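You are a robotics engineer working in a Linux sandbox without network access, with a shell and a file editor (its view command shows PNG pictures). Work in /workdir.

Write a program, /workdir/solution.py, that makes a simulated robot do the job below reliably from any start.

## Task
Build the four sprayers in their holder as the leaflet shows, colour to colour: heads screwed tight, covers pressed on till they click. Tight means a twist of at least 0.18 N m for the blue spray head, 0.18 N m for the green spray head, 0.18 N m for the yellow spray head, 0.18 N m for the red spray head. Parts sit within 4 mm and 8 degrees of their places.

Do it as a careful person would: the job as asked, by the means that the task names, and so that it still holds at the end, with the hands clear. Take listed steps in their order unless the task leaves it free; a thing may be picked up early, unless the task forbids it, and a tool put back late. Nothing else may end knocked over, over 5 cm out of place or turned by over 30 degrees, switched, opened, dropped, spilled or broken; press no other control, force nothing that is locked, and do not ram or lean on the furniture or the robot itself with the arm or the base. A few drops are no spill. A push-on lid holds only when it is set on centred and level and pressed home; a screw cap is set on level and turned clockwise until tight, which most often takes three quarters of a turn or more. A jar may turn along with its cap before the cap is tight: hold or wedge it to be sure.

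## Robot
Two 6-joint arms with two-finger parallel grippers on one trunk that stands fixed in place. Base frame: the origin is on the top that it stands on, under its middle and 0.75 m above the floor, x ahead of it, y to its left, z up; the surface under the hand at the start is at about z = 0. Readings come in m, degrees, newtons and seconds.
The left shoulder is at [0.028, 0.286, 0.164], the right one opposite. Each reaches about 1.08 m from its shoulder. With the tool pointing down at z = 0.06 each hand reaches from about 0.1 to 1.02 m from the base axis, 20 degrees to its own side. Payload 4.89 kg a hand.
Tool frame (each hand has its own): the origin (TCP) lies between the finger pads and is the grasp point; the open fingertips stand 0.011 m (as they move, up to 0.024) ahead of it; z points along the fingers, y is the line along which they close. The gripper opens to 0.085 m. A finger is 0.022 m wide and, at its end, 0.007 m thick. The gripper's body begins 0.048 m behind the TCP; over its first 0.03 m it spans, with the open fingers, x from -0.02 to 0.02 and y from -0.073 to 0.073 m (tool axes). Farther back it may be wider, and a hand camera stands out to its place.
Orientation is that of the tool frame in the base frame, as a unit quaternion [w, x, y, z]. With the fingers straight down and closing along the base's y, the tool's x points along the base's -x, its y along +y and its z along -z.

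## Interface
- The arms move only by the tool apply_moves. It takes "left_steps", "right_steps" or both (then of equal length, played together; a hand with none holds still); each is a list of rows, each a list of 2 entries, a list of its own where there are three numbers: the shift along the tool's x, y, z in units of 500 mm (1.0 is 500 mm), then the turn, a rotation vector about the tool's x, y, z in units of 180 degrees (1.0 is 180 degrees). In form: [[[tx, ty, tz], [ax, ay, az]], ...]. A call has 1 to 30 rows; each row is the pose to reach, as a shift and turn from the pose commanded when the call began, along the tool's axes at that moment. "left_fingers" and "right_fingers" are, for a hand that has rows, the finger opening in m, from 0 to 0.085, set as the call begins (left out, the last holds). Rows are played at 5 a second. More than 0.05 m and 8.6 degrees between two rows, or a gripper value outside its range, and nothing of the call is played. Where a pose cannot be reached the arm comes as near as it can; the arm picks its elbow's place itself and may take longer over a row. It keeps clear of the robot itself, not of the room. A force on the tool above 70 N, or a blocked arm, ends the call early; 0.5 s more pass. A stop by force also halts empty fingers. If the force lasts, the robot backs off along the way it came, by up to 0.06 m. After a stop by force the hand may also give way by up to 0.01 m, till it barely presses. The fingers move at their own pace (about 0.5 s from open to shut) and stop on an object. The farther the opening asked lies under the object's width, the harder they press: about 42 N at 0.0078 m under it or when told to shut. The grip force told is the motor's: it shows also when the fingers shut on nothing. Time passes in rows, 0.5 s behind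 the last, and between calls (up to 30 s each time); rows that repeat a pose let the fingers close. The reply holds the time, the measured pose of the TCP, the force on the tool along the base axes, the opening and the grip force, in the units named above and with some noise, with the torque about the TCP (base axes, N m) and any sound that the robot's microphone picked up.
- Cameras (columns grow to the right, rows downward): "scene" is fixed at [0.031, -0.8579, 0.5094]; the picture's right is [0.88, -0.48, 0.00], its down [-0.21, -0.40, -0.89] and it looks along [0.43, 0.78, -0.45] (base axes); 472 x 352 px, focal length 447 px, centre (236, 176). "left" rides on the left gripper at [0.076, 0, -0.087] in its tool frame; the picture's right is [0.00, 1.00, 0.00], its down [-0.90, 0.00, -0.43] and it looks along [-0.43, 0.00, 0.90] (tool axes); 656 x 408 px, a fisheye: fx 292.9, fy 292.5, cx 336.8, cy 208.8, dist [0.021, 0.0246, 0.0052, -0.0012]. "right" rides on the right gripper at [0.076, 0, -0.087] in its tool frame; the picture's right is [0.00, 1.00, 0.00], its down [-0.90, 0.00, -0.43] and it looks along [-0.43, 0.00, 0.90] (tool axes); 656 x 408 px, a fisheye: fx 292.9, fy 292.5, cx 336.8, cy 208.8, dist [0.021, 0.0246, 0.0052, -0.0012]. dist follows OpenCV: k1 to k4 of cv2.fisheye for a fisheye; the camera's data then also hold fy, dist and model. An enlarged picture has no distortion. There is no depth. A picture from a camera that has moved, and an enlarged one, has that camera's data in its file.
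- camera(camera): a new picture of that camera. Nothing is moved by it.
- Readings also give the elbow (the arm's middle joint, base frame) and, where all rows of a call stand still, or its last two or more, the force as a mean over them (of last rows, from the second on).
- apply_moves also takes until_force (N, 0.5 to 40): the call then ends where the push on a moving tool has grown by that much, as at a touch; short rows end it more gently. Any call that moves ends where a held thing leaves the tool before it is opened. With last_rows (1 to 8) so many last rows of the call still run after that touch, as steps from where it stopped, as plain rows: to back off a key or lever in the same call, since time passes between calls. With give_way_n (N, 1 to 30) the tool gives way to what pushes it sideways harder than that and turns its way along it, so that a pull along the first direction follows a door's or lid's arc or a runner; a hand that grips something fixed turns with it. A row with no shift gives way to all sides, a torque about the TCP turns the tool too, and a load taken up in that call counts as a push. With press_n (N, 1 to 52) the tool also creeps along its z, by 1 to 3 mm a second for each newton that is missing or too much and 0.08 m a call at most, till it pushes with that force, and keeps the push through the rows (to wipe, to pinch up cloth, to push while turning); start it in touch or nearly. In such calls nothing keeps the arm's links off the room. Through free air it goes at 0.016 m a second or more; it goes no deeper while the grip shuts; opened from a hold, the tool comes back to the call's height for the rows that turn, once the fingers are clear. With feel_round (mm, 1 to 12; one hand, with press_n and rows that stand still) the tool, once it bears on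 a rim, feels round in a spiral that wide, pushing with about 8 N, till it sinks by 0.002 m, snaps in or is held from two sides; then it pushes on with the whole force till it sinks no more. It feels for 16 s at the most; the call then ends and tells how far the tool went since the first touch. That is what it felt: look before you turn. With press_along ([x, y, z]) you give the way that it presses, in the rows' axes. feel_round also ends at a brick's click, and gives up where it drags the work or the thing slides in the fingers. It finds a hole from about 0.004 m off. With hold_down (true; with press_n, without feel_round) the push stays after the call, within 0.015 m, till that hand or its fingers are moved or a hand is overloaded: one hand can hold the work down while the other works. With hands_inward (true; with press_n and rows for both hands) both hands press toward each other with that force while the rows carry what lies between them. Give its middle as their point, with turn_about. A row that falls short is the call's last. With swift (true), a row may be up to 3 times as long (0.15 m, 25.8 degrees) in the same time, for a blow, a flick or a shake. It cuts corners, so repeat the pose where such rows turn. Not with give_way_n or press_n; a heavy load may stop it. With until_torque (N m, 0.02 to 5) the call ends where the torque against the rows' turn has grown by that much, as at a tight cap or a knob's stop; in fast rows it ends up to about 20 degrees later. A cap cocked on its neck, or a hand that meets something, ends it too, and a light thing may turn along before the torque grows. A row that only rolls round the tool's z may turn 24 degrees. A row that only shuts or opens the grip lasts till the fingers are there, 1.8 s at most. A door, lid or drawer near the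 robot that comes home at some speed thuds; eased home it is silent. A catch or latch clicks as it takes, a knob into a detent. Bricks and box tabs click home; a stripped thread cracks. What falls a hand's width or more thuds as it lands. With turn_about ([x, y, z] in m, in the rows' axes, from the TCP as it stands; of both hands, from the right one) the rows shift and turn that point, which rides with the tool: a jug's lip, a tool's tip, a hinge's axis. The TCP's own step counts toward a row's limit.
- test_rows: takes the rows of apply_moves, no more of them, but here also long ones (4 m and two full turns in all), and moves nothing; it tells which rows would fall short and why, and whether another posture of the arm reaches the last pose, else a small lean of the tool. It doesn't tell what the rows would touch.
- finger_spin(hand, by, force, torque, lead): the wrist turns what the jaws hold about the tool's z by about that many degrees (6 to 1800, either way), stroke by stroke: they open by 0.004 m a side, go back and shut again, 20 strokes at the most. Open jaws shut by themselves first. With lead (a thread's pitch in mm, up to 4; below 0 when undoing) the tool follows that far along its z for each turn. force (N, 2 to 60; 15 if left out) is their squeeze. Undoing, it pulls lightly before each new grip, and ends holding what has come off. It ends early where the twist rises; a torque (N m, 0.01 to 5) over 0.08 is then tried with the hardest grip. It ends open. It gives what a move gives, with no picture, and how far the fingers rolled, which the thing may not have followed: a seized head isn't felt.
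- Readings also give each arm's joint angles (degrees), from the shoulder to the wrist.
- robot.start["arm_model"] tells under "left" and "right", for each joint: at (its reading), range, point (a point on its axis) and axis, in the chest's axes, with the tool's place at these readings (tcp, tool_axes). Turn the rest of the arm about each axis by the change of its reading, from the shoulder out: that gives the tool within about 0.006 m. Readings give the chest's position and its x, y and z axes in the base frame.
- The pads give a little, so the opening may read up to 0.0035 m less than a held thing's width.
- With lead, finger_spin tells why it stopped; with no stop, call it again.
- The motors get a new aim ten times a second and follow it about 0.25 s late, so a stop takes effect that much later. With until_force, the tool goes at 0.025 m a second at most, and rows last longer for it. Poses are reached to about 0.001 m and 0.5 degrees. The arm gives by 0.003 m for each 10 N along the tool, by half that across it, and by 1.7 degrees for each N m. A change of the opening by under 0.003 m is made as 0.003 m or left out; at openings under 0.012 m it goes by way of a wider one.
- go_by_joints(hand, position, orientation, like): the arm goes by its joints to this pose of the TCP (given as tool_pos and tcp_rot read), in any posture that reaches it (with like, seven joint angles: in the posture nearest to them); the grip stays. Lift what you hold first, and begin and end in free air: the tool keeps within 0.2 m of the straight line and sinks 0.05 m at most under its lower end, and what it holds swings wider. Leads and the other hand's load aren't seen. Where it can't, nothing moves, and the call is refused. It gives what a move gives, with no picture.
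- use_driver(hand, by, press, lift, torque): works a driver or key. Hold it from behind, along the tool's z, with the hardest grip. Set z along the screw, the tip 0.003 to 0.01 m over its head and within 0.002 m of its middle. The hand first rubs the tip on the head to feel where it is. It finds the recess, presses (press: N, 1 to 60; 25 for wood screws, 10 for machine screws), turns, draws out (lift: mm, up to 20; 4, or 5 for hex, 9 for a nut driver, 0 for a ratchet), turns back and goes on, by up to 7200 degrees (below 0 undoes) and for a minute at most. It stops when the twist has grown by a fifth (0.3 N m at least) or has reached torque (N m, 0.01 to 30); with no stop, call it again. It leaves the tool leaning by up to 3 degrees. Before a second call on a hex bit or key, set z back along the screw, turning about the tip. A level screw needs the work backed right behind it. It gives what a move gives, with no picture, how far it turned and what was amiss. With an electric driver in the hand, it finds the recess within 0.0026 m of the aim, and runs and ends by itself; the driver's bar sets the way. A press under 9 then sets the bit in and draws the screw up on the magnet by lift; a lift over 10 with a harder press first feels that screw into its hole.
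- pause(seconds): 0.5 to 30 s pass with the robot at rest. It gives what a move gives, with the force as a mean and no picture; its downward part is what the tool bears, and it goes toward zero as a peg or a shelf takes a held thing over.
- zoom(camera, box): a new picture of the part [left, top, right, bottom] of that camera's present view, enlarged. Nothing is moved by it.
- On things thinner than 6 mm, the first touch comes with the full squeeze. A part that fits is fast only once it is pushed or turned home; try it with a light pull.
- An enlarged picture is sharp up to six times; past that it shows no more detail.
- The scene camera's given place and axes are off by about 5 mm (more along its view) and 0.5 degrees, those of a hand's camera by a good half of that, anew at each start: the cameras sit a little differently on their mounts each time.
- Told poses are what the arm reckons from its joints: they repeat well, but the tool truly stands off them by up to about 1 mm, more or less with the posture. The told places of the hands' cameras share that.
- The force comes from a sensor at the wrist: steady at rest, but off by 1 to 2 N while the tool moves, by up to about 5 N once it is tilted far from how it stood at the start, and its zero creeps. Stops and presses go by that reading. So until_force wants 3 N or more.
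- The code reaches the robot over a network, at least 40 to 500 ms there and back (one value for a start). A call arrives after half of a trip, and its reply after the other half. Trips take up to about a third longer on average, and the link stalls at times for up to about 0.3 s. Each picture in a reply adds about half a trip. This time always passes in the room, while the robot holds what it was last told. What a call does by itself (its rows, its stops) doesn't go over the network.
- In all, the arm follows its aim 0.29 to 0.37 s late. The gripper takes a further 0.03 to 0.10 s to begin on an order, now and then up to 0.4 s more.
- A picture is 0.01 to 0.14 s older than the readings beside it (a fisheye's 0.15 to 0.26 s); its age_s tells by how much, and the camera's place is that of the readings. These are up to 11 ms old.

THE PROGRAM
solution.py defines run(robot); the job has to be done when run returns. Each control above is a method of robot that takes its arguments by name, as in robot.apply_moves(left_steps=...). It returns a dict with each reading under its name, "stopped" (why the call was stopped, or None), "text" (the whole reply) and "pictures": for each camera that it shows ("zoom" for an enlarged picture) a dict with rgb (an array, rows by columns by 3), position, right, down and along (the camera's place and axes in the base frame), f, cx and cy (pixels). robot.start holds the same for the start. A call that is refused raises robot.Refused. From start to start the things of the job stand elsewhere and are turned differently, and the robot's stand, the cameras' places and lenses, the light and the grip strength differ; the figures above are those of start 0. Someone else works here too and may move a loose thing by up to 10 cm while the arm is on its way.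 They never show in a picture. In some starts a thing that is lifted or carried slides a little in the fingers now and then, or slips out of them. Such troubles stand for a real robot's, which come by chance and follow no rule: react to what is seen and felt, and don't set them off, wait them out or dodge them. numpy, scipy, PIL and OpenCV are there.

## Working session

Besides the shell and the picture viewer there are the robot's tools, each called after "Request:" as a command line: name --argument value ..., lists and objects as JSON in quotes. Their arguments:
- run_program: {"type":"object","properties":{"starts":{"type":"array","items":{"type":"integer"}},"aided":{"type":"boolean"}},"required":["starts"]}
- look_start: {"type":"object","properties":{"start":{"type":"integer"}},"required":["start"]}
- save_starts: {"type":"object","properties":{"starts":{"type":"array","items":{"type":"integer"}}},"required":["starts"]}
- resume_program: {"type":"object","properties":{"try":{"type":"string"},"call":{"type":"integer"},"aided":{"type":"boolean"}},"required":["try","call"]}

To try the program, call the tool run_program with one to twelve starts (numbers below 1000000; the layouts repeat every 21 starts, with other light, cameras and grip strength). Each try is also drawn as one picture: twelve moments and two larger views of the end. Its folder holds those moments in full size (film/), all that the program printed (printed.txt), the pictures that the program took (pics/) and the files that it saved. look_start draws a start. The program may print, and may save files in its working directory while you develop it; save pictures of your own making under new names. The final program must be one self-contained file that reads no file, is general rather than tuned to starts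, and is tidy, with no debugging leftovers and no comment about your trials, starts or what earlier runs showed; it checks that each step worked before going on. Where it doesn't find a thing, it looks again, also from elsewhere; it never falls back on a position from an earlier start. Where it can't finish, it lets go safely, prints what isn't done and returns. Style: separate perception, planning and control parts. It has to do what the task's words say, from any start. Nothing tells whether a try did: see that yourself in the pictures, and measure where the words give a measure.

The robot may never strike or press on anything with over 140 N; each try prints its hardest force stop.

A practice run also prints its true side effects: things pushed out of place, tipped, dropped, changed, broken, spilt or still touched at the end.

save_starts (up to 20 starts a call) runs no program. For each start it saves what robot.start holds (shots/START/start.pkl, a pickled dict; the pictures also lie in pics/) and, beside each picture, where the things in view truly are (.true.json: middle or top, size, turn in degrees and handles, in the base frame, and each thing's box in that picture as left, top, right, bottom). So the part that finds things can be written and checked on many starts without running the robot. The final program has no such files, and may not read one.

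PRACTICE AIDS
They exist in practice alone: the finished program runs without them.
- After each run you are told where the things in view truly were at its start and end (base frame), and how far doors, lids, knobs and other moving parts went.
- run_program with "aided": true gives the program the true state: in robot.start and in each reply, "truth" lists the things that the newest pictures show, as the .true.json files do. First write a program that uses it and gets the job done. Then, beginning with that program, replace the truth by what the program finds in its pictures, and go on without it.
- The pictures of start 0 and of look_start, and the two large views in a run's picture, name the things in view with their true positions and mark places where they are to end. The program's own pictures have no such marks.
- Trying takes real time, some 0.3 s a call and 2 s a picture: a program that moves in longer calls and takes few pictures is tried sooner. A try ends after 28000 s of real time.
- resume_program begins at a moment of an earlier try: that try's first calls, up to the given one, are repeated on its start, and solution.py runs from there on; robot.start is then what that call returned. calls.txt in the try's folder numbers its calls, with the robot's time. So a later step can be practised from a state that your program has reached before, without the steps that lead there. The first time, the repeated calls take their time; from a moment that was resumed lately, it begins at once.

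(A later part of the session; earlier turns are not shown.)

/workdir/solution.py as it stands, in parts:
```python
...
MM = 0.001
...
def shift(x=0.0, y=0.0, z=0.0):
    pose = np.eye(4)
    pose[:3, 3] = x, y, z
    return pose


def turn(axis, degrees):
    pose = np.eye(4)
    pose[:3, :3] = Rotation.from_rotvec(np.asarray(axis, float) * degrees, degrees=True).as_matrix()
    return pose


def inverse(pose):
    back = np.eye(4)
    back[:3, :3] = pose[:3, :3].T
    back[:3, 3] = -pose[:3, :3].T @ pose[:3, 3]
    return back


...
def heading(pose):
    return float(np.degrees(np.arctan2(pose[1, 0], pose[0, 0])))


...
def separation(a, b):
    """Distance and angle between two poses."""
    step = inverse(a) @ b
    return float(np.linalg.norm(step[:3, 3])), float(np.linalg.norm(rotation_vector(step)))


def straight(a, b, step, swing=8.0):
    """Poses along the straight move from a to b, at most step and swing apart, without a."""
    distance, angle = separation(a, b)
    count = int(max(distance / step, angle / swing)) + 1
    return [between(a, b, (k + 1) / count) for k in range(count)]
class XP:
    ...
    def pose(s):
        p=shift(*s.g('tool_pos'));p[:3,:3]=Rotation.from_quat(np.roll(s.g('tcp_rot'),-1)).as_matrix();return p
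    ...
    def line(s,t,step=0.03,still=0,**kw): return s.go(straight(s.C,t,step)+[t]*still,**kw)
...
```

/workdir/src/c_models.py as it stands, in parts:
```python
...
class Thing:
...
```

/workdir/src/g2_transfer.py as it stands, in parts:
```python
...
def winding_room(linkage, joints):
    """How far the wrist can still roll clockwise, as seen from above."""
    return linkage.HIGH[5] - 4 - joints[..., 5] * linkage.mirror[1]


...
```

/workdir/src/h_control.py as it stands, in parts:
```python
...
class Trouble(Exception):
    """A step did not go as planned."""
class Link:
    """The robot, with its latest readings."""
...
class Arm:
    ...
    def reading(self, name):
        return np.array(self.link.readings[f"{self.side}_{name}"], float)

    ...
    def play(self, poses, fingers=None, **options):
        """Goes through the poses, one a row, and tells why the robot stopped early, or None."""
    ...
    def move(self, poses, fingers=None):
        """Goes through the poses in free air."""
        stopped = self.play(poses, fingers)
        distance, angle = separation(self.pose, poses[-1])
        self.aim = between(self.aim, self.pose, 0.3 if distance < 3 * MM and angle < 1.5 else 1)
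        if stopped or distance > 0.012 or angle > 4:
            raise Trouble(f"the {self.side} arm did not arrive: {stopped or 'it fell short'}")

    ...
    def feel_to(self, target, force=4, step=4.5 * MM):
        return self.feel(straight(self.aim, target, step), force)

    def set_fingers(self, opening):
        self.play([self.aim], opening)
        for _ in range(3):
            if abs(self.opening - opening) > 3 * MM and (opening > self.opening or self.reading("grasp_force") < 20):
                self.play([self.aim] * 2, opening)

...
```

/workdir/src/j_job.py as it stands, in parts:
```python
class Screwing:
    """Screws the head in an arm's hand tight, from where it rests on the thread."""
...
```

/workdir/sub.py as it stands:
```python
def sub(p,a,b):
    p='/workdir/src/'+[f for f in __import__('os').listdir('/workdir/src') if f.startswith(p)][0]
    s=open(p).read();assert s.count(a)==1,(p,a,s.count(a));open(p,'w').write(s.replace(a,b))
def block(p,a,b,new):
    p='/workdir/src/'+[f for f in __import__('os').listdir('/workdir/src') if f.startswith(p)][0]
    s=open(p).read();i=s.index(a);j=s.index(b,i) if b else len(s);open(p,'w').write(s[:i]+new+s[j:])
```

```bash
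cd /workdir && cut -c1-250 runs/030_start9/x.txt
```

```text
start       697.7 z 190.1 Fz  5.8 Tz  0.40 w 24.8  
0mm         698.2 z 191.0 Fz  2.3 Tz  0.23 w 24.8  
regrip      698.2 z 190.5 Fz  1.9 Tz  0.04 w 24.8  
[('dip tube', [0.345, -0.235, 0.091], -94.0), ('red label bottle', [0.345, -0.235, 0.079], -92.0), ('red neck ring', [0.344, -0.235, 0.127], 45.0)]
0mm         698.2 z 190.0 Fz  1.1 Tz  0.05 w 24.8  
open        698.2 z 188.8 Fz -0.4 Tz  0.04 w 44.0  
pause       698.2 z 188.9 Fz -0.2 Tz  0.03 w 44.0  
[('dip tube', [0.345, -0.235, 0.091], -94.0), ('red label bottle', [0.345, -0.235, 0.079], -92.0), ('red neck ring', [0.345, -0.235, 0.128], 45.0)]
check       698.2 z 188.3 Fz  2.6 Tz  0.22 w 24.8  
check       698.4 z 188.1 Fz  4.1 Tz  0.48 w 24.8  
check       698.8 z 187.9 Fz  4.1 Tz  0.66 w 24.8  
check       699.1 z 187.8 Fz  4.1 Tz  0.72 w 24.8  
relax       698.8 z 187.5 Fz  4.2 Tz  0.12 w 24.8  
press       698.9 z 186.8 Fz 13.1 Tz  0.06 w 24.8  
6mm         706.7 z 186.6 Fz 13.1 Tz  0.09 w 24.8  
6mm         714.8 z 186.5 Fz 14.9 Tz  0.07 w 24.8  
6mm         722.8 z 186.4 Fz 17.0 Tz  0.07 w 24.8  
6mm         730.6 z 186.3 Fz 16.4 Tz  0.08 w 24.8  
6mm         738.8 z 186.1 Fz 15.1 Tz  0.08 w 24.8  
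6mm         746.6 z 186.0 Fz 16.4 Tz  0.06 w 24.8  
6mm         754.7 z 185.9 Fz 13.7 Tz  0.07 w 24.8  
6mm         762.8 z 185.8 Fz 13.9 Tz  0.09 w 24.8  
6mm         770.6 z 185.6 Fz 14.7 Tz  0.08 w 24.8  
6mm         778.7 z 185.6 Fz 14.0 Tz  0.09 w 24.8  
6mm         786.7 z 185.5 Fz 12.8 Tz  0.08 w 24.8  
6mm         794.5 z 185.3 Fz 16.7 Tz  0.06 w 24.8  
0mm         794.6 z 186.8 Fz  5.0 Tz  0.05 w 24.8  
open        794.6 z 185.4 Fz  0.0 Tz  0.01 w 43.6  
pause       794.6 z 185.6 Fz -0.2 Tz  0.02 w 43.6  
[('dip tube', [0.345, -0.235, 0.091], -97.0), ('red label bottle', [0.345, -0.235, 0.079], -92.0), ('red neck ring', [0.345, -0.235, 0.128], 45.0)]
check       794.8 z 184.9 Fz  1.8 Tz  0.28 w 24.8  
check       795.0 z 184.9 Fz  2.7 Tz  0.49 w 24.8  
check       795.0 z 184.7 Fz  3.0 Tz  0.54 w 24.8  
check       795.4 z 184.7 Fz  3.0 Tz  0.66 w 24.8  
relax       795.2 z 184.5 Fz  4.4 Tz  0.18 w 24.8  
press       795.4 z 181.6 Fz 15.9 Tz  0.06 w 24.8  
9mm         803.4 z 181.4 Fz 22.0 Tz  0.08 w 24.8  
9mm         810.0 z 181.3 Fz 20.9 Tz  0.66 w 25.2  
0mm         810.2 z 183.4 Fz  6.6 Tz  0.70 w 25.2  
open        811.2 z 182.2 Fz -0.8 Tz  0.03 w 44.0  
pause       811.2 z 182.3 Fz -1.0 Tz  0.04 w 44.0  
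[('dip tube', [0.345, -0.235, 0.091], -97.0), ('red label bottle', [0.345, -0.235, 0.079], -92.0), ('red neck ring', [0.345, -0.235, 0.128], 44.0)]
check       811.3 z 181.4 Fz  0.7 Tz  0.30 w 25.6  
check       811.4 z 181.4 Fz  4.1 Tz  0.53 w 25.6  
check       811.7 z 181.1 Fz  4.5 Tz  0.79 w 25.6  
check       811.7 z 180.9 Fz  4.3 Tz  0.76 w 25.6  
relax       811.5 z 180.8 Fz  5.2 Tz  0.36 w 25.6  
press       811.4 z 178.2 Fz 25.3 Tz  0.34 w 25.6  
12mm        817.3 z 176.8 Fz 24.2 Tz  1.31 w 28.0  
0mm         817.5 z 178.3 Fz  7.2 Tz  1.22 w 28.0  
open        820.0 z 176.8 Fz -0.1 Tz  0.03 w 44.8  
pause       820.0 z 176.8 Fz -0.3 Tz  0.03 w 44.8  
[('dip tube', [0.345, -0.235, 0.091], -97.0), ('red label bottle', [0.345, -0.235, 0.079], -92.0), ('red neck ring', [0.345, -0.235, 0.128], 44.0)]
check       820.0 z 175.8 Fz  1.7 Tz  0.03 w 34.8  
check       820.7 z 175.3 Fz  3.7 Tz  0.05 w 34.8  
check       821.1 z 175.1 Fz  4.3 Tz  0.11 w 34.8  
check       821.2 z 175.0 Fz  4.6 Tz  0.23 w 34.8  
relax       820.6 z 174.9 Fz  4.1 Tz -0.02 w 34.8  
press       820.2 z 171.8 Fz 26.3 Tz  0.07 w 34.8  
15mm        827.3 z 171.1 Fz 31.6 Tz  0.61 w 34.8  
0mm         827.6 z 173.1 Fz  6.4 Tz  0.44 w 34.8  
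open        828.6 z 171.9 Fz -0.9 Tz  0.04 w 43.6  
pause       828.6 z 172.0 Fz -0.9 Tz  0.04 w 43.6  
[('dip tube', [0.345, -0.235, 0.091], -97.0), ('red label bottle', [0.345, -0.235, 0.079], -91.0), ('red neck ring', [0.346, -0.235, 0.128], 44.0)]
check       828.6 z 170.9 Fz  2.2 Tz  0.03 w 34.8  
check       829.0 z 170.6 Fz  3.3 Tz  0.27 w 34.8  
check       829.1 z 170.5 Fz  4.7 Tz  0.48 w 34.8  
check       829.2 z 170.4 Fz  4.9 Tz  0.57 w 34.8  
relax       829.0 z 170.3 Fz  3.5 Tz  0.09 w 34.8  
press       829.0 z 167.8 Fz 34.2 Tz  0.11 w 34.8  
18mm        833.9 z 165.3 Fz 34.0 Tz  1.61 w 37.2  
0mm         834.4 z 166.7 Fz  6.1 Tz  1.42 w 37.6  
open        836.8 z 165.4 Fz -0.5 Tz  0.01 w 43.6  
pause       836.8 z 165.4 Fz -0.3 Tz  0.01 w 43.6  
[('dip tube', [0.345, -0.235, 0.091], -97.0), ('red label bottle', [0.345, -0.235, 0.079], -92.0), ('red neck ring', [0.346, -0.235, 0.128], 44.0)]
check       835.8 z 165.0 Fz  3.7 Tz  0.84 w 38.4  
check       836.0 z 164.6 Fz  4.9 Tz  1.06 w 38.4  
check       836.2 z 164.4 Fz  4.4 Tz  1.35 w 38.4  
check       836.3 z 164.2 Fz  4.8 Tz  1.42 w 38.4  
relax       835.9 z 164.0 Fz  4.8 Tz  0.83 w 38.4  
undo        835.3 z 163.8 Fz  4.9 Tz  0.62 w 38.0  
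undo        834.4 z 163.7 Fz  5.3 Tz  0.56 w 37.2  
undo        833.6 z 163.5 Fz  5.2 Tz  0.49 w 36.8  
undo        832.7 z 163.6 Fz  5.4 Tz  0.47 w 36.0  
undo        832.2 z 163.5 Fz  4.7 Tz  0.29 w 35.6  
undo        831.7 z 163.3 Fz  5.2 Tz  0.02 w 35.6  
relax       832.8 z 163.3 Fz  5.9 Tz  1.41 w 35.6  
lift        833.2 z 165.7 Fz -18.1 Tz  1.25 w 36.0  
[('dip tube', [0.345, -0.235, 0.092], -98.0), ('red label bottle', [0.345, -0.235, 0.08], -93.0), ('red neck ring', [0.346, -0.236, 0.128], 43.0)]
open        833.1 z 166.2 Fz -0.7 Tz  0.03 w 44.4  
[('dip tube', [0.345, -0.235, 0.091], -97.0), ('red label bottle', [0.345, -0.235, 0.079], -92.0), ('red neck ring', [0.346, -0.236, 0.128], 44.0)]
```

```bash
cd /workdir && cat > t.py <<'E'
from sub import *
block('j_job','class Screwing:','class Builder:','''class Screwing:
    """Screws the head in an arm's hand tight, from where it rests on the thread.

    The hand presses on the head while it turns, or the head would bind on its gasket well before the thread ends.
    """

    WINDING = 810            # the length of the thread
    BRISK = 780              # the part of that which needs no care
    LEAD = 3.5 * MM / 360    # how far the head sinks for each degree
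    PRELOAD = 7.5 * MM       # the hand aims this far below where it is, so that it presses with some 17 N
    TIGHT = 0.4              # N m; well over what is asked, since the reading scatters

    def __init__(self, arm, opening):
        self.arm, self.opening = arm, opening
        self.axis, self.top = shift(*arm.load.pose[:2, 3]), arm.pose[2, 3]
        self.idle, self.turned = arm.reading("ft_torque")[2], 0.0

    @property
    def twist(self):
        return self.arm.reading("ft_torque")[2] - self.idle

    def round_axis(self, angle, pose):
        return self.axis @ turn(Z, angle) @ inverse(self.axis) @ pose

    def at_height(self, height):
        return shift(z=height - self.arm.aim[2, 3]) @ self.arm.aim

    def press(self):
        self.arm.play(straight(self.arm.aim, self.at_height(self.arm.pose[2, 3] - self.PRELOAD), 3 * MM))

    def ease(self):
        """Takes the push and the twist off the head."""
        unwound = self.round_axis(np.clip(2 * self.twist, 0, 2), self.at_height(self.top - min(self.LEAD * self.turned, HEAD.bears)))
        self.arm.play(straight(self.arm.aim, unwound, 3 * MM))

    def wind(self, angle, step, **options):
        """Turns clockwise. True if the twist ended that early."""
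        before = self.at_height(self.arm.pose[2, 3] - self.PRELOAD)
        angles = np.linspace(0, angle, int(np.ceil(angle / step - 1e-6)) + 1)[1:]
        stopped = self.arm.play([shift(z=-self.LEAD * a) @ self.round_axis(-a, before) for a in angles], **options)
        self.turned -= heading(self.arm.aim @ inverse(before))
        return bool(stopped)

    def regrip(self):
        """Lets go, winds the wrist back by half a turn above the head, and takes the head again."""
        self.ease()
        arm, head, low = self.arm, self.arm.load, self.arm.aim
        high, target = shift(z=0.036) @ low, self.round_axis(180, low)
        arm.load = None
        arm.set_fingers(self.opening)
        arm.move([high, *(self.round_axis(angle, high) for angle in np.linspace(0, 180, 24))])
        arm.feel_to(target)
        if separation(arm.pose, target)[0] > 3 * MM:
            raise Trouble(f"the fingers met something on their way to the {head}")
        arm.set_fingers(0)
        arm.load, arm.grip = head, arm.grip._replace(tool=inverse(head.pose) @ arm.aim)

    def holds(self):
        """Tries the head in small steps. True if it takes a tight head's twist."""
        self.press()
        for _ in range(5):
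            self.wind(0.6, 0.6)
            if self.twist > self.TIGHT:
                return True
        return False

    def run(self):
        self.press()
        for _ in range(40):
            room, left = winding_room(self.arm.linkage, self.arm.joints), self.BRISK - self.turned
            if room < 25:
                self.regrip()
                self.press()
            elif self.wind(min(room, left, 165), 8, until_torque=0.3) if left > 10 else self.wind(24, 0.8, until_torque=0.2):
                if self.holds():
                    return self.ease()
        raise Trouble(f"the {self.arm.load} does not get tight")


''')
E
python t.py; cat > exp/y5.py <<'E'
def run(robot):
    link=Link(robot);arm=Arm(link,SIDE);head=Thing(HEAD,'x')
    head.pose=shift(*AX)@turn(Z,0)@shift(z=0.1395);arm.load=head;arm.grip=Grip(inverse(head.pose)@arm.pose,0.024,0)
    s=Screwing(arm,0.044)
    try: s.run()
    except Trouble as t: print(t)
    print('turned',s.turned)
    arm.load=None;arm.set_fingers(0.044);arm.line(shift(z=0.05)@arm.aim)
E
grep -n -B2 "lowered green spray" runs/026_start13/log.txt; grep -n -B2 "lowered blue spray" runs/026_start4/log.txt
(cat src/*.py; sed -n '1,22p' exp/debug.py; echo "SIDE='left';AX=(0.2947+0.0013,0.1358-0.0016,0)"; cat exp/y5.py) > solution.py; python -c "import solution"; sed -n 14,24p exp/debug.py | cut -c1-80
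```

```text
577-  #422 t852 l 3  [295.9 133.5 220.1] yaw 5.0 F [0.1 0.9 -1.0] Tz 0.00 w 24.8 39 q 34   
578-  #423 t856 l 18 force=4 [296.0 133.6 198.3] yaw 5.0 F [0.1 0.5 1.1] Tz 0.03 w 24.8 39 q 34 row 14 (left hand): touch  
579:-- lowered green spray head True calls 14 at [0.7 -1.0 7.7] seat [0.6 -0.6 0.0]
563-  #412 t830 l 3  [345.8 144.3 220.0] yaw -175.1 F [-0.4 -0.1 -0.1] Tz -0.02 w 24.8 33 q -151   
564-  #413 t833 l 18 force=4 [345.4 144.4 195.9] yaw -175.1 F [-0.1 -0.4 0.9] Tz -0.02 w 24.8 33 q -151 row 15 (left hand): touch  
565:-- lowered blue spray head True calls 8 at [0.7 -1.0 5.4] seat [0.4 0.5 0.0]
        _log('  #%d t%.0f'%(_S['n'],R['time_s']),s[0],len(kw.get(s+'_steps',[]))
    else: _log('  #%d zoom'%_S['n'],kw['camera'])
    return r
Link.call=_c
_mv=Arm.move
def _m(self,poses,fingers=None):
    _mv(self,poses,fingers);d,a=separation(self.pose,poses[-1])
    if d>0.0018 or a>1: _log('     off by',_f(self.pose[:3,3]-poses[-1][:3,3]),'
Arm.move=_m
def _true(thing,pose):
    c=carry(pose,thing.kind.shape.centre)
```

Request:
resume_program --try "026_start13" --call 423

```text
start 13: the program ran to its end; ended at 961 s after 45 calls; force stops 0; side effects: none; picture: runs/031_start13/film.png
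truly, at the start (base frame, m): blue label bottle middle [0.405, 0.077, 0.073], turned 17.0 degrees; blue neck ring middle [0.224, 0.013, 0.006], turned -167.0 degrees; dip tube middle [0.217, -0.23, 0.083], turned -90.0 degrees; green label bottle middle [0.275, 0.507, 0.073], turned -178.0 degrees; green neck ring middle [0.048, -0.192, 0.006], turned -70.0 degrees; dip tube middle [0.286, -0.23, 0.083], turned -90.0 degrees; yellow label bottle middle [0.163, -0.096, 0.073], turned 175.0 degrees; yellow neck ring middle [0.101, 0.115, 0.006], turned 67.0 degrees; dip tube middle [0.353, -0.23, 0.083], turned -90.0 degrees; red label bottle middle [0.381, 0.254, 0.073], turned 1.0 degrees; red neck ring middle [0.325, -0.326, 0.006], turned -25.0 degrees; dip tube middle [0.422, -0.23, 0.083], turned -90.0 degrees; blue spray head middle [0.514, 0.366, 0.029], turned -107.0 degrees; blue pump cover middle [0.231, 0.343, 0.008], turned 17.0 degrees; green spray head middle [0.406, 0.172, 0.029], turned -153.0 degrees; green pump cover middle [0.059, 0.228, 0.008], turned -80.0 degrees
truly, at the end (base frame, m): blue label bottle middle [0.295, 0.244, 0.079], turned 90.0 degrees; blue neck ring middle [0.295, 0.245, 0.128], turned 169.0 degrees; dip tube middle [0.294, -0.085, 0.091], turned -85.0 degrees; green label bottle middle [0.295, 0.135, 0.079], turned 88.0 degrees; green neck ring middle [0.296, 0.134, 0.128], turned -30.0 degrees; yellow label bottle middle [0.295, 0.025, 0.079], turned -92.0 degrees; yellow neck ring middle [0.295, 0.025, 0.128], turned 17.0 degrees; dip tube middle [0.295, 0.245, 0.091], turned -44.0 degrees; red label bottle middle [0.295, -0.085, 0.079], turned -92.0 degrees; red neck ring middle [0.295, -0.083, 0.128], turned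 -15.0 degrees; dip tube middle [0.295, 0.025, 0.091], turned -110.0 degrees; blue spray head middle [0.514, 0.366, 0.029], turned -107.0 degrees; blue pump cover middle [0.231, 0.343, 0.008], turned 17.0 degrees; green spray head middle [0.296, 0.146, 0.163], turned 86.0 degrees; green pump cover middle [0.059, 0.228, 0.008], turned -80.0 degrees; yellow spray head middle [0.285, 0.021, 0.163], turned -158.0 degrees
turned 821.9471240182111
```

```bash
cd /workdir && cut -c1-160 runs/031_start13/log.txt; (cat src/*.py; sed -n '1,22p' exp/debug.py; echo "SIDE='left';AX=(0.3455+0.0011,0.1452-0.0005,0)"; cat exp/y5.py) > solution.py
```

```text
  #1 t857 l 3  [297.0 133.4 196.8] yaw 5.0 F [-1.4 0.5 14.9] Tz -0.03 w 24.8 39 q 34   
  #2 t862 l 21 torque=0.3 [295.8 134.3 194.6] yaw -159.7 F [-2.0 -0.6 16.4] Tz 0.04 w 24.8 39 q -130   
  #3 t864 l 5 torque=0.3 [295.8 134.0 194.2] yaw 162.4 F [-2.6 0.9 20.7] Tz 0.03 w 24.8 39 q -168   
  #4 t865 l 4  [295.7 134.1 195.9] yaw 162.3 F [-0.2 -0.6 -1.8] Tz 0.00 w 24.8 39 q -168   
  #5 t866 l 1 fingers=0.044 [296.3 135.1 196.4] yaw 162.3 F [0.4 0.0 -0.6] Tz 0.01 w 43.9 0 q -168   
  #6 t872 l 23  [295.1 134.0 231.8] yaw -33.6 F [0.7 0.9 -0.5] Tz 0.01 w 43.9 0 q -4   
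  #7 t873 l 2  [295.1 134.0 231.8] yaw -17.8 F [0.5 0.7 -0.5] Tz -0.01 w 43.9 0 q 12   
  #8 t875 l 8 force=4 [295.7 133.9 196.6] yaw -17.9 F [0.6 0.9 -0.2] Tz 0.01 w 43.9 0 q 12   
  #9 t878 l 1 fingers=0 [296.0 134.0 196.8] yaw -17.9 F [0.6 1.3 2.4] Tz 0.00 w 24.8 39 q 11   
  #10 t879 l 3  [296.7 133.5 196.5] yaw -17.8 F [-1.4 0.9 16.6] Tz 0.03 w 24.8 39 q 11   
  #11 t884 l 21 torque=0.3 [296.2 133.8 194.7] yaw 177.4 F [-3.2 0.3 18.2] Tz 0.06 w 24.8 39 q -153   
  #12 t885 l 3  [296.3 134.2 195.0] yaw 177.2 F [-1.4 -0.6 3.5] Tz 0.04 w 24.8 39 q -154   
  #13 t887 l 1 fingers=0.044 [296.2 134.3 195.0] yaw 177.2 F [0.4 0.7 -0.1] Tz 0.01 w 43.9 0 q -154   
  #14 t892 l 23  [295.4 133.8 230.0] yaw -18.4 F [-0.2 0.8 -0.2] Tz 0.02 w 43.9 0 q 11   
  #15 t893 l 2  [295.6 133.9 229.9] yaw -2.9 F [0.3 0.6 -0.6] Tz 0.02 w 43.9 0 q 26   
  #16 t896 l 8 force=4 [296.2 133.9 195.4] yaw -2.9 F [0.5 0.5 0.7] Tz 0.00 w 43.9 0 q 26   
  #17 t897 l 1 fingers=0 [296.4 133.8 195.5] yaw -2.9 F [0.3 0.8 3.2] Tz -0.01 w 24.8 39 q 26   
  #18 t898 l 3  [296.7 133.4 195.2] yaw -2.9 F [-1.1 2.6 19.9] Tz 0.00 w 24.8 39 q 26   
  #19 t904 l 21 torque=0.3 [296.3 134.1 193.6] yaw -167.7 F [-3.2 0.0 17.1] Tz 0.04 w 24.8 39 q -138   
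  #20 t905 l 4 torque=0.3 [297.0 134.0 192.0] yaw 162.7 F [-2.3 2.3 19.1] Tz 0.04 w 24.8 39 q -168   
  #21 t906 l 3  [296.6 134.3 192.8] yaw 162.6 F [1.3 -0.6 -0.3] Tz 0.03 w 24.8 39 q -168   
  #22 t908 l 1 fingers=0.044 [296.7 134.9 192.7] yaw 162.6 F [0.7 0.4 -0.7] Tz 0.01 w 43.9 0 q -168   
  #23 t913 l 23  [295.4 133.9 228.4] yaw -33.1 F [0.6 0.4 -0.8] Tz 0.01 w 43.9 0 q -4   
  #24 t914 l 2  [295.6 133.6 229.0] yaw -17.5 F [0.6 0.0 -0.3] Tz 0.02 w 43.9 0 q 12   
  #25 t917 l 9 force=4 [295.8 133.5 192.6] yaw -17.5 F [0.4 0.6 -0.6] Tz 0.03 w 43.9 0 q 12   
  #26 t918 l 1 fingers=0 [295.8 133.5 192.8] yaw -17.5 F [0.3 0.6 0.6] Tz 0.01 w 24.8 39 q 12   
  #27 t919 l 3  [296.7 133.5 192.5] yaw -17.6 F [-0.5 1.8 15.2] Tz 0.00 w 24.8 40 q 12   
  #28 t924 l 21 torque=0.3 [295.7 134.2 189.1] yaw 177.7 F [-3.2 0.6 14.4] Tz 0.07 w 24.8 39 q -153   
  #29 t926 l 4  [296.0 134.1 192.1] yaw 177.6 F [-0.8 -1.0 -1.0] Tz 0.05 w 24.8 39 q -153   
  #30 t927 l 1 fingers=0.044 [296.5 135.0 193.0] yaw 177.7 F [0.1 0.4 -0.7] Tz 0.00 w 43.9 0 q -153   
  #31 t932 l 23  [296.1 133.7 228.5] yaw -17.9 F [0.2 0.4 -0.8] Tz 0.01 w 43.9 0 q 11   
  #32 t934 l 2  [296.2 133.8 228.5] yaw -2.2 F [0.8 0.2 -0.4] Tz 0.00 w 43.9 0 q 27   
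  #33 t936 l 8 force=4 [296.0 133.6 193.0] yaw -2.2 F [0.1 0.8 -0.3] Tz 0.01 w 43.9 0 q 27   
  #34 t937 l 1 fingers=0 [296.0 133.6 193.3] yaw -2.2 F [-0.1 0.9 0.8] Tz 0.00 w 24.8 39 q 27   
  #35 t938 l 3  [296.1 133.9 190.3] yaw -2.3 F [-0.4 1.9 10.2] Tz 0.01 w 24.8 38 q 27   
  #36 t941 l 7 torque=0.3 [295.9 133.4 189.4] yaw -54.8 F [-1.2 1.1 17.8] Tz 0.07 w 24.8 39 q -25   
  #37 t948 l 30 torque=0.2 [296.2 133.3 188.9] yaw -78.9 F [-2.7 0.6 20.2] Tz 0.05 w 24.8 38 q -49   
  #38 t953 l 30 torque=0.2 [296.2 133.2 190.3] yaw -94.9 F [-1.6 0.3 5.5] Tz 0.09 w 24.8 39 q -65 row 23 (left hand): the torque grew by the amount asked  
  #39 t954 l 3  [296.7 133.2 188.5] yaw -94.9 F [-3.1 2.7 18.7] Tz 0.15 w 24.8 39 q -65   
  #40 t955 l 1  [296.4 133.0 188.5] yaw -94.9 F [-3.1 3.1 23.9] Tz 0.25 w 24.8 39 q -65   
  #41 t956 l 1  [296.5 133.3 188.4] yaw -95.3 F [-4.4 0.9 24.0] Tz 0.40 w 24.8 39 q -66   
  #42 t957 l 1  [296.0 133.2 188.4] yaw -95.6 F [-4.1 2.4 23.0] Tz 0.63 w 24.8 39 q -66   
  #43 t959 l 4  [296.1 133.1 191.6] yaw -95.2 F [-0.6 0.4 2.0] Tz 0.14 w 24.8 39 q -65   
  #44 t960 l 1 fingers=0.044 [296.2 133.1 190.7] yaw -95.7 F [0.1 0.1 -0.5] Tz 0.00 w 43.9 0 q -66   
  #45 t961 l 2  [296.1 133.1 240.8] yaw -95.7 F [0.4 0.5 -1.2] Tz 0.01 w 43.9 0 q -66   
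     off by [-0.1 -0.1 -1.9] 0.4 deg
```

Request:
resume_program --try "026_start4" --call 413

```text
start 4: the program ran to its end; ended at 951 s after 52 calls; force stops 0; side effects: none; picture: runs/032_start4/film.png
truly, at the start (base frame, m): blue label bottle middle [0.446, -0.218, 0.073], turned -88.0 degrees; blue neck ring middle [0.099, 0.035, 0.006], turned 131.0 degrees; dip tube middle [0.267, -0.33, 0.083], turned -90.0 degrees; green label bottle middle [0.46, -0.068, 0.073], turned 92.0 degrees; green neck ring middle [0.165, -0.29, 0.006], turned -61.0 degrees; dip tube middle [0.336, -0.33, 0.083], turned -90.0 degrees; yellow label bottle middle [0.352, -0.429, 0.073], turned 77.0 degrees; yellow neck ring middle [0.162, -0.222, 0.006], turned 91.0 degrees; dip tube middle [0.403, -0.33, 0.083], turned -90.0 degrees; red label bottle middle [0.566, -0.299, 0.073], turned 161.0 degrees; red neck ring middle [0.235, -0.061, 0.006], turned -123.0 degrees; dip tube middle [0.472, -0.331, 0.083], turned -90.0 degrees; blue spray head middle [0.531, 0.401, 0.029], turned 12.0 degrees; blue pump cover middle [0.252, 0.051, 0.008], turned 33.0 degrees; green spray head middle [0.185, 0.282, 0.015], turned 99.0 degrees; green pump cover middle [0.435, 0.052, 0.008], turned 88.0 degrees
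truly, at the end (base frame, m): blue label bottle middle [0.345, 0.145, 0.079], turned -92.0 degrees; blue neck ring middle [0.346, 0.145, 0.128], turned 119.0 degrees; dip tube middle [0.345, -0.185, 0.091], turned -89.0 degrees; green label bottle middle [0.345, 0.034, 0.079], turned 90.0 degrees; green neck ring middle [0.346, 0.035, 0.128], turned -28.0 degrees; dip tube middle [0.346, 0.145, 0.091], turned -71.0 degrees; yellow label bottle middle [0.345, -0.075, 0.079], turned 88.0 degrees; yellow neck ring middle [0.346, -0.076, 0.128], turned 110.0 degrees; dip tube middle [0.344, 0.035, 0.091], turned -79.0 degrees; red label bottle middle [0.345, -0.185, 0.079], turned 88.0 degrees; red neck ring middle [0.345, -0.185, 0.128], turned -128.0 degrees; dip tube middle [0.345, -0.075, 0.091], turned -77.0 degrees; blue spray head middle [0.345, 0.156, 0.163], turned 87.0 degrees; blue pump cover middle [0.252, 0.051, 0.008], turned 33.0 degrees; green spray head middle [0.185, 0.282, 0.015], turned 99.0 degrees; green pump cover middle [0.435, 0.052, 0.008], turned 88.0 degrees
turned 820.1260903189668
```

```bash
cd /workdir && cut -c1-160 runs/032_start4/log.txt
```

```text
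  #1 t835 l 3  [345.6 144.2 195.9] yaw -175.2 F [-2.3 0.2 17.9] Tz 0.00 w 24.8 33 q -151   
  #2 t836 l 3  [345.4 144.2 196.1] yaw -175.1 F [-0.6 -0.4 1.1] Tz 0.00 w 24.8 33 q -151   
  #3 t837 l 1 fingers=0.044 [345.4 144.2 196.1] yaw -175.1 F [0.1 -0.4 0.1] Tz 0.01 w 44.0 0 q -151   
  #4 t842 l 23  [347.2 145.4 231.7] yaw -10.8 F [-0.2 -0.6 0.2] Tz 0.01 w 44.0 0 q 13   
  #5 t844 l 2  [347.4 145.6 231.7] yaw 4.9 F [-0.2 -0.6 0.1] Tz 0.00 w 44.0 0 q 28   
  #6 t846 l 8 force=4 [347.2 145.6 195.6] yaw 4.8 F [-0.3 -0.8 0.9] Tz 0.02 w 44.0 0 q 28   
  #7 t847 l 1 fingers=0 [347.3 145.5 196.0] yaw 4.8 F [-0.4 -0.7 1.4] Tz 0.01 w 24.8 33 q 28   
  #8 t848 l 3  [348.1 144.9 195.4] yaw 4.8 F [-1.9 0.5 17.1] Tz 0.01 w 24.8 33 q 28   
  #9 t853 l 21 torque=0.3 [346.2 143.5 194.3] yaw -159.7 F [-5.0 0.7 21.3] Tz 0.02 w 24.8 33 q -135   
  #10 t855 l 5 torque=0.3 [345.7 144.1 193.9] yaw 167.5 F [-4.0 1.7 21.6] Tz 0.04 w 24.8 32 q -168   
  #11 t856 l 3  [345.2 144.3 194.1] yaw 167.4 F [-1.1 0.0 1.4] Tz 0.04 w 24.8 33 q -168   
  #12 t858 l 1 fingers=0.044 [344.9 144.2 194.1] yaw 167.4 F [-0.2 -0.4 0.4] Tz 0.01 w 44.0 0 q -168   
  #13 t863 l 23  [347.4 144.8 229.9] yaw -28.1 F [-0.1 -0.8 0.7] Tz 0.00 w 44.0 0 q -4   
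  #14 t864 l 2  [347.3 144.7 229.8] yaw -12.7 F [0.0 -0.7 0.4] Tz 0.01 w 44.0 0 q 11   
  #15 t866 l 8 force=4 [347.3 144.6 194.0] yaw -12.9 F [-0.5 -0.3 0.4] Tz 0.01 w 44.0 0 q 11   
  #16 t868 l 1 fingers=0 [347.3 144.5 194.4] yaw -12.9 F [-0.2 -0.4 0.8] Tz 0.01 w 24.8 33 q 11   
  #17 t869 l 3  [348.2 144.1 194.0] yaw -12.9 F [-2.0 0.3 16.3] Tz 0.01 w 24.8 32 q 11   
  #18 t874 l 21 torque=0.3 [345.5 143.5 192.7] yaw -177.3 F [-4.5 0.3 20.9] Tz 0.03 w 24.8 33 q -153   
  #19 t876 l 3  [344.9 143.5 193.1] yaw -177.6 F [-1.6 -0.9 1.3] Tz 0.00 w 24.8 32 q -153   
  #20 t877 l 1 fingers=0.044 [345.5 144.4 192.9] yaw -177.6 F [-0.1 -0.5 -0.1] Tz -0.01 w 44.0 0 q -153   
  #21 t882 l 23  [347.0 144.7 228.1] yaw -13.3 F [-0.7 -0.6 0.1] Tz 0.00 w 44.0 0 q 10   
  #22 t883 l 2  [346.9 144.7 228.3] yaw 2.5 F [0.0 -0.3 0.3] Tz 0.01 w 44.0 0 q 26   
  #23 t886 l 8 force=4 [347.4 145.2 192.9] yaw 2.4 F [-0.5 -0.8 0.7] Tz -0.01 w 44.0 0 q 26   
  #24 t888 l 1 fingers=0 [347.3 145.2 193.2] yaw 2.4 F [-0.8 -0.6 1.4] Tz 0.01 w 24.8 33 q 26   
  #25 t889 l 3  [348.3 144.6 192.7] yaw 2.4 F [-2.1 -0.1 18.6] Tz 0.00 w 24.8 33 q 26   
  #26 t894 l 21 torque=0.3 [345.6 143.4 191.6] yaw -162.4 F [-4.5 1.3 19.5] Tz 0.04 w 24.8 33 q -138   
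  #27 t895 l 4 torque=0.3 [346.1 143.7 191.0] yaw 167.8 F [-3.6 2.3 19.9] Tz 0.00 w 24.8 33 q -168   
  #28 t897 l 3  [345.6 143.8 191.2] yaw 167.7 F [0.0 -0.7 1.5] Tz 0.00 w 24.8 33 q -168   
  #29 t898 l 1 fingers=0.044 [345.6 143.8 191.1] yaw 167.7 F [-0.4 -0.5 0.6] Tz 0.00 w 44.0 0 q -168   
  #30 t903 l 23  [347.3 144.3 226.5] yaw -28.2 F [0.0 -0.6 0.1] Tz 0.01 w 44.0 0 q -4   
  #31 t904 l 2  [347.4 144.6 226.4] yaw -12.5 F [-0.6 -0.2 0.0] Tz -0.01 w 44.0 0 q 11   
  #32 t907 l 8 force=4 [347.9 144.6 191.2] yaw -12.6 F [-0.5 -0.8 0.5] Tz 0.00 w 44.0 0 q 11   
  #33 t908 l 1 fingers=0 [347.8 144.6 191.5] yaw -12.6 F [-0.5 -0.8 1.6] Tz 0.00 w 24.8 33 q 11   
  #34 t910 l 3  [348.0 144.2 191.1] yaw -12.6 F [-3.2 -0.3 22.5] Tz 0.03 w 24.8 32 q 11   
  #35 t915 l 21 torque=0.3 [345.1 143.6 188.4] yaw -177.1 F [-4.1 0.5 14.0] Tz 0.07 w 24.8 32 q -153   
  #36 t916 l 3  [344.9 144.0 191.0] yaw -177.3 F [-1.1 -1.5 0.9] Tz 0.01 w 24.8 33 q -153   
  #37 t917 l 1 fingers=0.044 [345.9 144.3 190.8] yaw -177.3 F [-0.3 -0.7 0.3] Tz -0.01 w 44.0 0 q -153   
  #38 t922 l 23  [347.7 145.1 227.3] yaw -12.9 F [-0.5 -0.3 0.2] Tz -0.01 w 44.0 0 q 11   
  #39 t924 l 2  [347.6 145.0 226.8] yaw 2.7 F [-0.1 -0.8 0.1] Tz 0.00 w 44.0 0 q 27   
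  #40 t926 l 9 force=4 [347.6 144.8 191.0] yaw 2.6 F [-0.6 -0.7 0.2] Tz 0.01 w 44.0 0 q 27   
  #41 t928 l 1 fingers=0 [347.5 144.8 191.2] yaw 2.6 F [-0.5 -0.8 0.1] Tz 0.01 w 24.8 33 q 27   
  #42 t929 l 3  [348.0 144.5 188.3] yaw 2.8 F [-2.2 0.1 11.1] Tz 0.00 w 24.8 33 q 27   
  #43 t931 l 8 torque=0.3 [348.0 143.0 187.6] yaw -54.5 F [-4.0 -0.6 19.3] Tz 0.07 w 24.8 32 q -31   
  #44 t938 l 30 torque=0.2 [347.2 142.7 187.1] yaw -78.6 F [-3.3 -1.1 17.4] Tz 0.05 w 24.8 32 q -54   
  #45 t943 l 30 torque=0.2 [347.0 142.7 189.2] yaw -92.9 F [-0.9 -0.3 4.9] Tz -0.02 w 24.8 33 q -69 row 21 (left hand): the torque grew by the amount asked  
  #46 t944 l 3  [347.3 142.5 186.9] yaw -92.8 F [-2.8 0.3 17.8] Tz 0.05 w 24.8 33 q -69   
  #47 t945 l 1  [347.6 142.4 186.9] yaw -92.9 F [-4.4 1.7 26.0] Tz 0.22 w 24.8 33 q -69   
  #48 t946 l 1  [347.4 142.5 186.8] yaw -93.3 F [-5.3 1.7 28.1] Tz 0.30 w 24.8 32 q -69   
  #49 t947 l 1  [347.1 142.6 186.8] yaw -93.6 F [-4.8 1.2 24.7] Tz 0.48 w 24.8 32 q -69   
  #50 t948 l 4  [347.0 142.4 189.6] yaw -93.3 F [-0.6 -0.7 3.9] Tz 0.12 w 24.8 32 q -69   
  #51 t950 l 1 fingers=0.044 [346.9 142.4 189.2] yaw -93.2 F [-0.7 -0.6 0.3] Tz 0.00 w 44.0 0 q -69   
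  #52 t951 l 2  [346.7 142.7 238.7] yaw -93.7 F [-0.3 -0.5 0.1] Tz 0.00 w 44.0 0 q -70   
     off by [-0.3 0.0 -1.9] 0.2 deg
```

```bash
cd /workdir && ls && wc -l src/* && cat src/g1_planning.py
```

```text
build.py
dev.py
ev.py
exp
kin0.py
log.txt
m_holder.py
pics
pl.py
runs
rv.py
sc.py
shots
solution.py
src
start0
sub.py
t.py
tmp
tools.py
   105 src/a_geometry.py
   131 src/b_shapes.py
   234 src/c_models.py
   221 src/d_vision.py
   101 src/e_fit.py
   337 src/f_world.py
   189 src/g1_planning.py
   231 src/g2_transfer.py
   148 src/h_control.py
   135 src/i_cell.py
   305 src/j_job.py
  2137 total


# ======================================================================
# Planning
# ======================================================================

# An obstacle: a box about the origin of its pose, with rounded upright edges, grown by pad.
Box = namedtuple("Box", "pose half corner pad", defaults=(0.0, 0.0))

FAR = 0.04          # gaps wider than this are not told apart
TRAVEL_GAP = 0.025  # kept from everything on the way from place to place
LINK_GAP = 0.012    # kept between the arm's links and everything


def block(x, y, z, pad=0.0, frame=np.eye(4)):
    low, high = np.array([x, y, z], float).T
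    return Box(frame @ shift(*(low + high) / 2), (high - low) / 2, 0.0, pad)


def boxes_of(shape, pose):
    return [Box(pose @ shift(*solid.centre), solid.half, solid.corner) for solid in shape.solids]


def boxes_round(spheres, pad=0.0):
    return [Box(shift(*sphere[:3]), np.zeros(3), 0.0, sphere[3] + pad) for sphere in spheres]


MAST = [Box(shift(z=0.05), np.array([0.053, 0.053, 0.05]), 0.053, 0.002),
        block((-0.12, 0.088), (-0.03, 0.03), (0.07, 0.105), 0.004),
        block((-0.02, 0.02), (-0.02, 0.02), (0, 0.9), 0.015, shift(z=0.1) @ turn(Y, -14)),
        block((-0.3, -0.05), (-0.08, 0.08), (0.8, 1.0))]


def room(world):
    """The furniture, and the space that is left alone because it is not looked into."""
    boxes = [*MAST, *world.fixtures, block((-2, 2), (world.wall, 2), (-1, 2)), block((-2, -0.3), (-2, 2), (-1, 2)),
             block((-2, 2), (-2, -0.72), (-1, 0.38))]
    foot = world.leaflet.pose
    if foot is None:
        return boxes + [block((0.45, 2), (-2, 2), (-1, 0.27))]
    across = (-0.212, 0.212)
    return boxes + [block((0, 0.1), across, (0, 0.312), 0.004, foot @ LEAFLET_LEAN),
                    block((0, 0.2), across, (0, 0.004), 0.002, foot),
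                    block((0.2, 2), (-2, 2), (-1, 0.28), 0.0, foot)]


def scenery(world, without=()):
    """Everything that an arm has to keep clear of, but for the other arm and the given things."""
    unsure = [block((-0.03, 0.03), (-0.03, 0.03), (0, 2 * part.kind.shape.radius), frame=shift(*part.centre[:2]))
              for part in world.missing if part.last_pose is not None]
    return room(world) + unsure + [box for thing in world.known if thing.kind is not LEAFLET and thing not in without
                                   for box in boxes_of(thing.kind.shape, thing.pose)]


class Obstacles:
    def __init__(self, boxes):
        poses, self.half, self.corner, self.pad = map(np.array, zip(*boxes))
        self.axes, self.centres = poses[:, :3, :3], poses[:, :3, 3]
        self.extent = np.einsum("bij,bj->bi", np.abs(self.axes), self.half) + self.pad[:, None] + FAR

    def gap(self, spheres):
        """The least distance from each set of spheres (sets x spheres x 4) to any box, at most FAR."""
        centres, radii = spheres[..., :3], spheres[..., 3:]
        low, high = (centres - radii).min(1)[:, None], (centres + radii).max(1)[:, None]
        sets, box = np.nonzero(np.all((low < self.centres + self.extent) & (high > self.centres - self.extent), -1))
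        beyond = np.abs((centres[sets] - self.centres[box, None]) @ self.axes[box]) - self.half[box, None]
        corner = self.corner[box, None]
        level = self._outside(beyond[..., 0] + corner, beyond[..., 1] + corner) - corner
        distance = (self._outside(level, beyond[..., 2]) - radii[sets, :, 0]).min(1) - self.pad[box]
        gaps = np.full(len(spheres), FAR)
        np.minimum.at(gaps, sets, distance)
        return gaps

    @staticmethod
    def _outside(a, b):
        return np.hypot(np.maximum(a, 0), np.maximum(b, 0)) + np.minimum(np.maximum(a, b), 0)


def sphere_gap(a, b):
    """The least distance between two sets of spheres, for each of their leading rows."""
    squares = (a[..., :3] ** 2).sum(-1)[..., None] + (b[..., :3] ** 2).sum(-1)[..., None, :]
    distance = np.sqrt(np.maximum(squares - 2 * a[..., :3] @ np.swapaxes(b[..., :3], -1, -2), 0))
    return (distance - a[..., 3, None] - b[..., None, :, 3]).min((-1, -2))


@lru_cache(maxsize=None)
def skin(kind):
    """Small spheres that cover a part."""
    points = np.concatenate([np.linspace(*solid.hull.edges[:2], 12).reshape(-1, 3) for solid in kind.shape.solids])
    points = points[np.unique(np.round(points / 0.014), axis=0, return_index=True)[1]]
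    return np.c_[points, np.full(len(points), 3 * MM)]


def hand_with(opening, kind=None, held=None):
    """The hand as spheres, with a part that it holds at the given pose in the tool frame."""
    hand = hand_spheres(round(opening, 3))
    return hand if kind is None else np.concatenate([hand, carry_spheres(held, skin(kind))])


class Space:
    """Where one arm can be and go among some obstacles."""

    def __init__(self, linkage, boxes):
        self.linkage, self.obstacles = linkage, Obstacles(boxes)

    def gaps(self, joints, hand, table_pad=0.0):
        """The hand's distance from the nearest thing for each row of joint angles; below zero if a link is too near."""
        upper, fore, wrist = self.linkage.spheres(joints)
        hand = carry_spheres(self.linkage.pose(joints), hand)
        links = np.min([self.obstacles.gap(part) for part in (upper[:, 3:], fore, wrist)], axis=0)
        links = np.min([links, wrist[..., 2].min(1) - 0.06, sphere_gap(wrist, upper),
                        sphere_gap(hand, np.concatenate([upper, fore], 1))], axis=0) - LINK_GAP
        gaps = np.minimum(self.obstacles.gap(hand), (hand[..., 2] - hand[..., 3]).min(1) - table_pad)
        return np.where(links < 0, np.minimum(links, gaps), gaps)

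    def along(self, poses, hand, table_pad=0.0):
        """The least gap along a run of tool poses; minus infinity if the arm cannot follow it."""
        joints = self.linkage.solve(poses)
        if not np.all(np.abs(np.diff(joints, axis=0, prepend=joints[:1])) < 40):
            return -np.inf
        return self.gaps(joints, hand, table_pad).min()

    def reach(self, pose, way, hand, gap=4 * MM):
        """How much of a straight way (base axes) the hand can go from a pose, as the pose where it then is."""
        poses = np.array([shift(*way * share) @ pose for share in np.linspace(0, 1, int(np.linalg.norm(way) / 0.015) + 2)])
        joints = self.linkage.solve(poses)
        free = np.logical_and.accumulate(np.all(np.abs(np.diff(joints, axis=0, prepend=joints[:1])) < 15, axis=1))
        gaps = self.gaps(joints[free], hand)
        return poses[max(np.logical_and.accumulate(gaps >= min(gap, gaps[:1].sum() - MM)).sum() - 1, 0)]

    def route(self, start, goal, hand):
        """Joint angles to pass through in straight lines from start to goal, or None."""
        ends = np.array([start, goal])
        points, allowed = self.linkage.pose(ends)[:, :3, 3], self.gaps(ends, hand) - 2 * MM

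        def free(joints):
            away = np.linalg.norm(self.linkage.pose(joints)[:, None, :3, 3] - points, axis=2)
            needed = np.minimum((allowed + 0.2 * np.maximum(away - 0.02, 0)).min(1), TRAVEL_GAP)
            return self.gaps(joints, hand) >= needed

        def passable(a, b):
            return free(np.linspace(a, b, int(np.abs(a - b).max() / 1.5) + 2)).all()

        if passable(start, goal):
            return [start, goal]
        nodes = self._waypoints(ends)
        nodes = np.concatenate([ends, nodes[free(nodes)]])
        cost = np.linalg.norm((nodes[:, None] - nodes) * [1, 1.5, 1, 0.4, 0.4, 0.2], axis=2) + 15
        known = set()
        for _ in range(400):
            previous = dijkstra(cost, indices=1, return_predecessors=True)[1]
            if previous[0] < 0:
                break
            path = [0]
            while path[-1] != 1:
                path.append(previous[path[-1]])
            for a, b in zip(path, path[1:]):
                if (a, b) not in known and not passable(nodes[a], nodes[b]):
                    cost[a, b] = cost[b, a] = 0
                    break
                known.add((a, b))
            else:
                return list(nodes[path])
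        return None

    def _waypoints(self, ends):
        """Postures worth passing through: above both ends, and with the fingers down over the table."""
        poses = [shift(z=rise) @ pose for pose in self.linkage.pose(ends) for rise in (0.05, 0.12, 0.22)]
        poses += [pointing_down(x, y, z) for x in (0.2, 0.33, 0.46) for y in np.linspace(-0.45, 0.45, 7) for z in (0.3, 0.45)]
        nodes = self.linkage.solve(poses)
        nodes[6:, 5] = ends[:, 5].mean()
        return nodes[np.isfinite(nodes[:, 0])]


def tool_path(linkage, corners):
    """Tool poses, each within one row of the last, along straight lines through joint space."""
    poses = []
    for a, b in zip(corners, corners[1:]):
        fine = linkage.pose(np.linspace(a, b, 41))
        steps = np.array([separation(p, q) for p, q in zip(fine, fine[1:])]) / [0.04, 7.5]
        rows = np.r_[0, np.cumsum(np.maximum(steps.max(1), np.abs(a - b).max() / 40 / 10) + 1e-6)]
        shares = np.interp(np.linspace(0, rows[-1], int(rows[-1]) + 2)[1:], rows, np.linspace(0, 1, 41))
        poses += [*linkage.pose(a + shares[:, None] * (b - a)), fine[-1]]
    return poses


# Postures in which an arm can wait out of the other one's way.
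RESTS = np.array([[pan, lift, bend, lift + bend, 90, 0] for pan in range(-90, 151, 15)
                  for lift, bend in ((0, 85), (-20, 85), (-30, 115), (-5, 50))], float)
```

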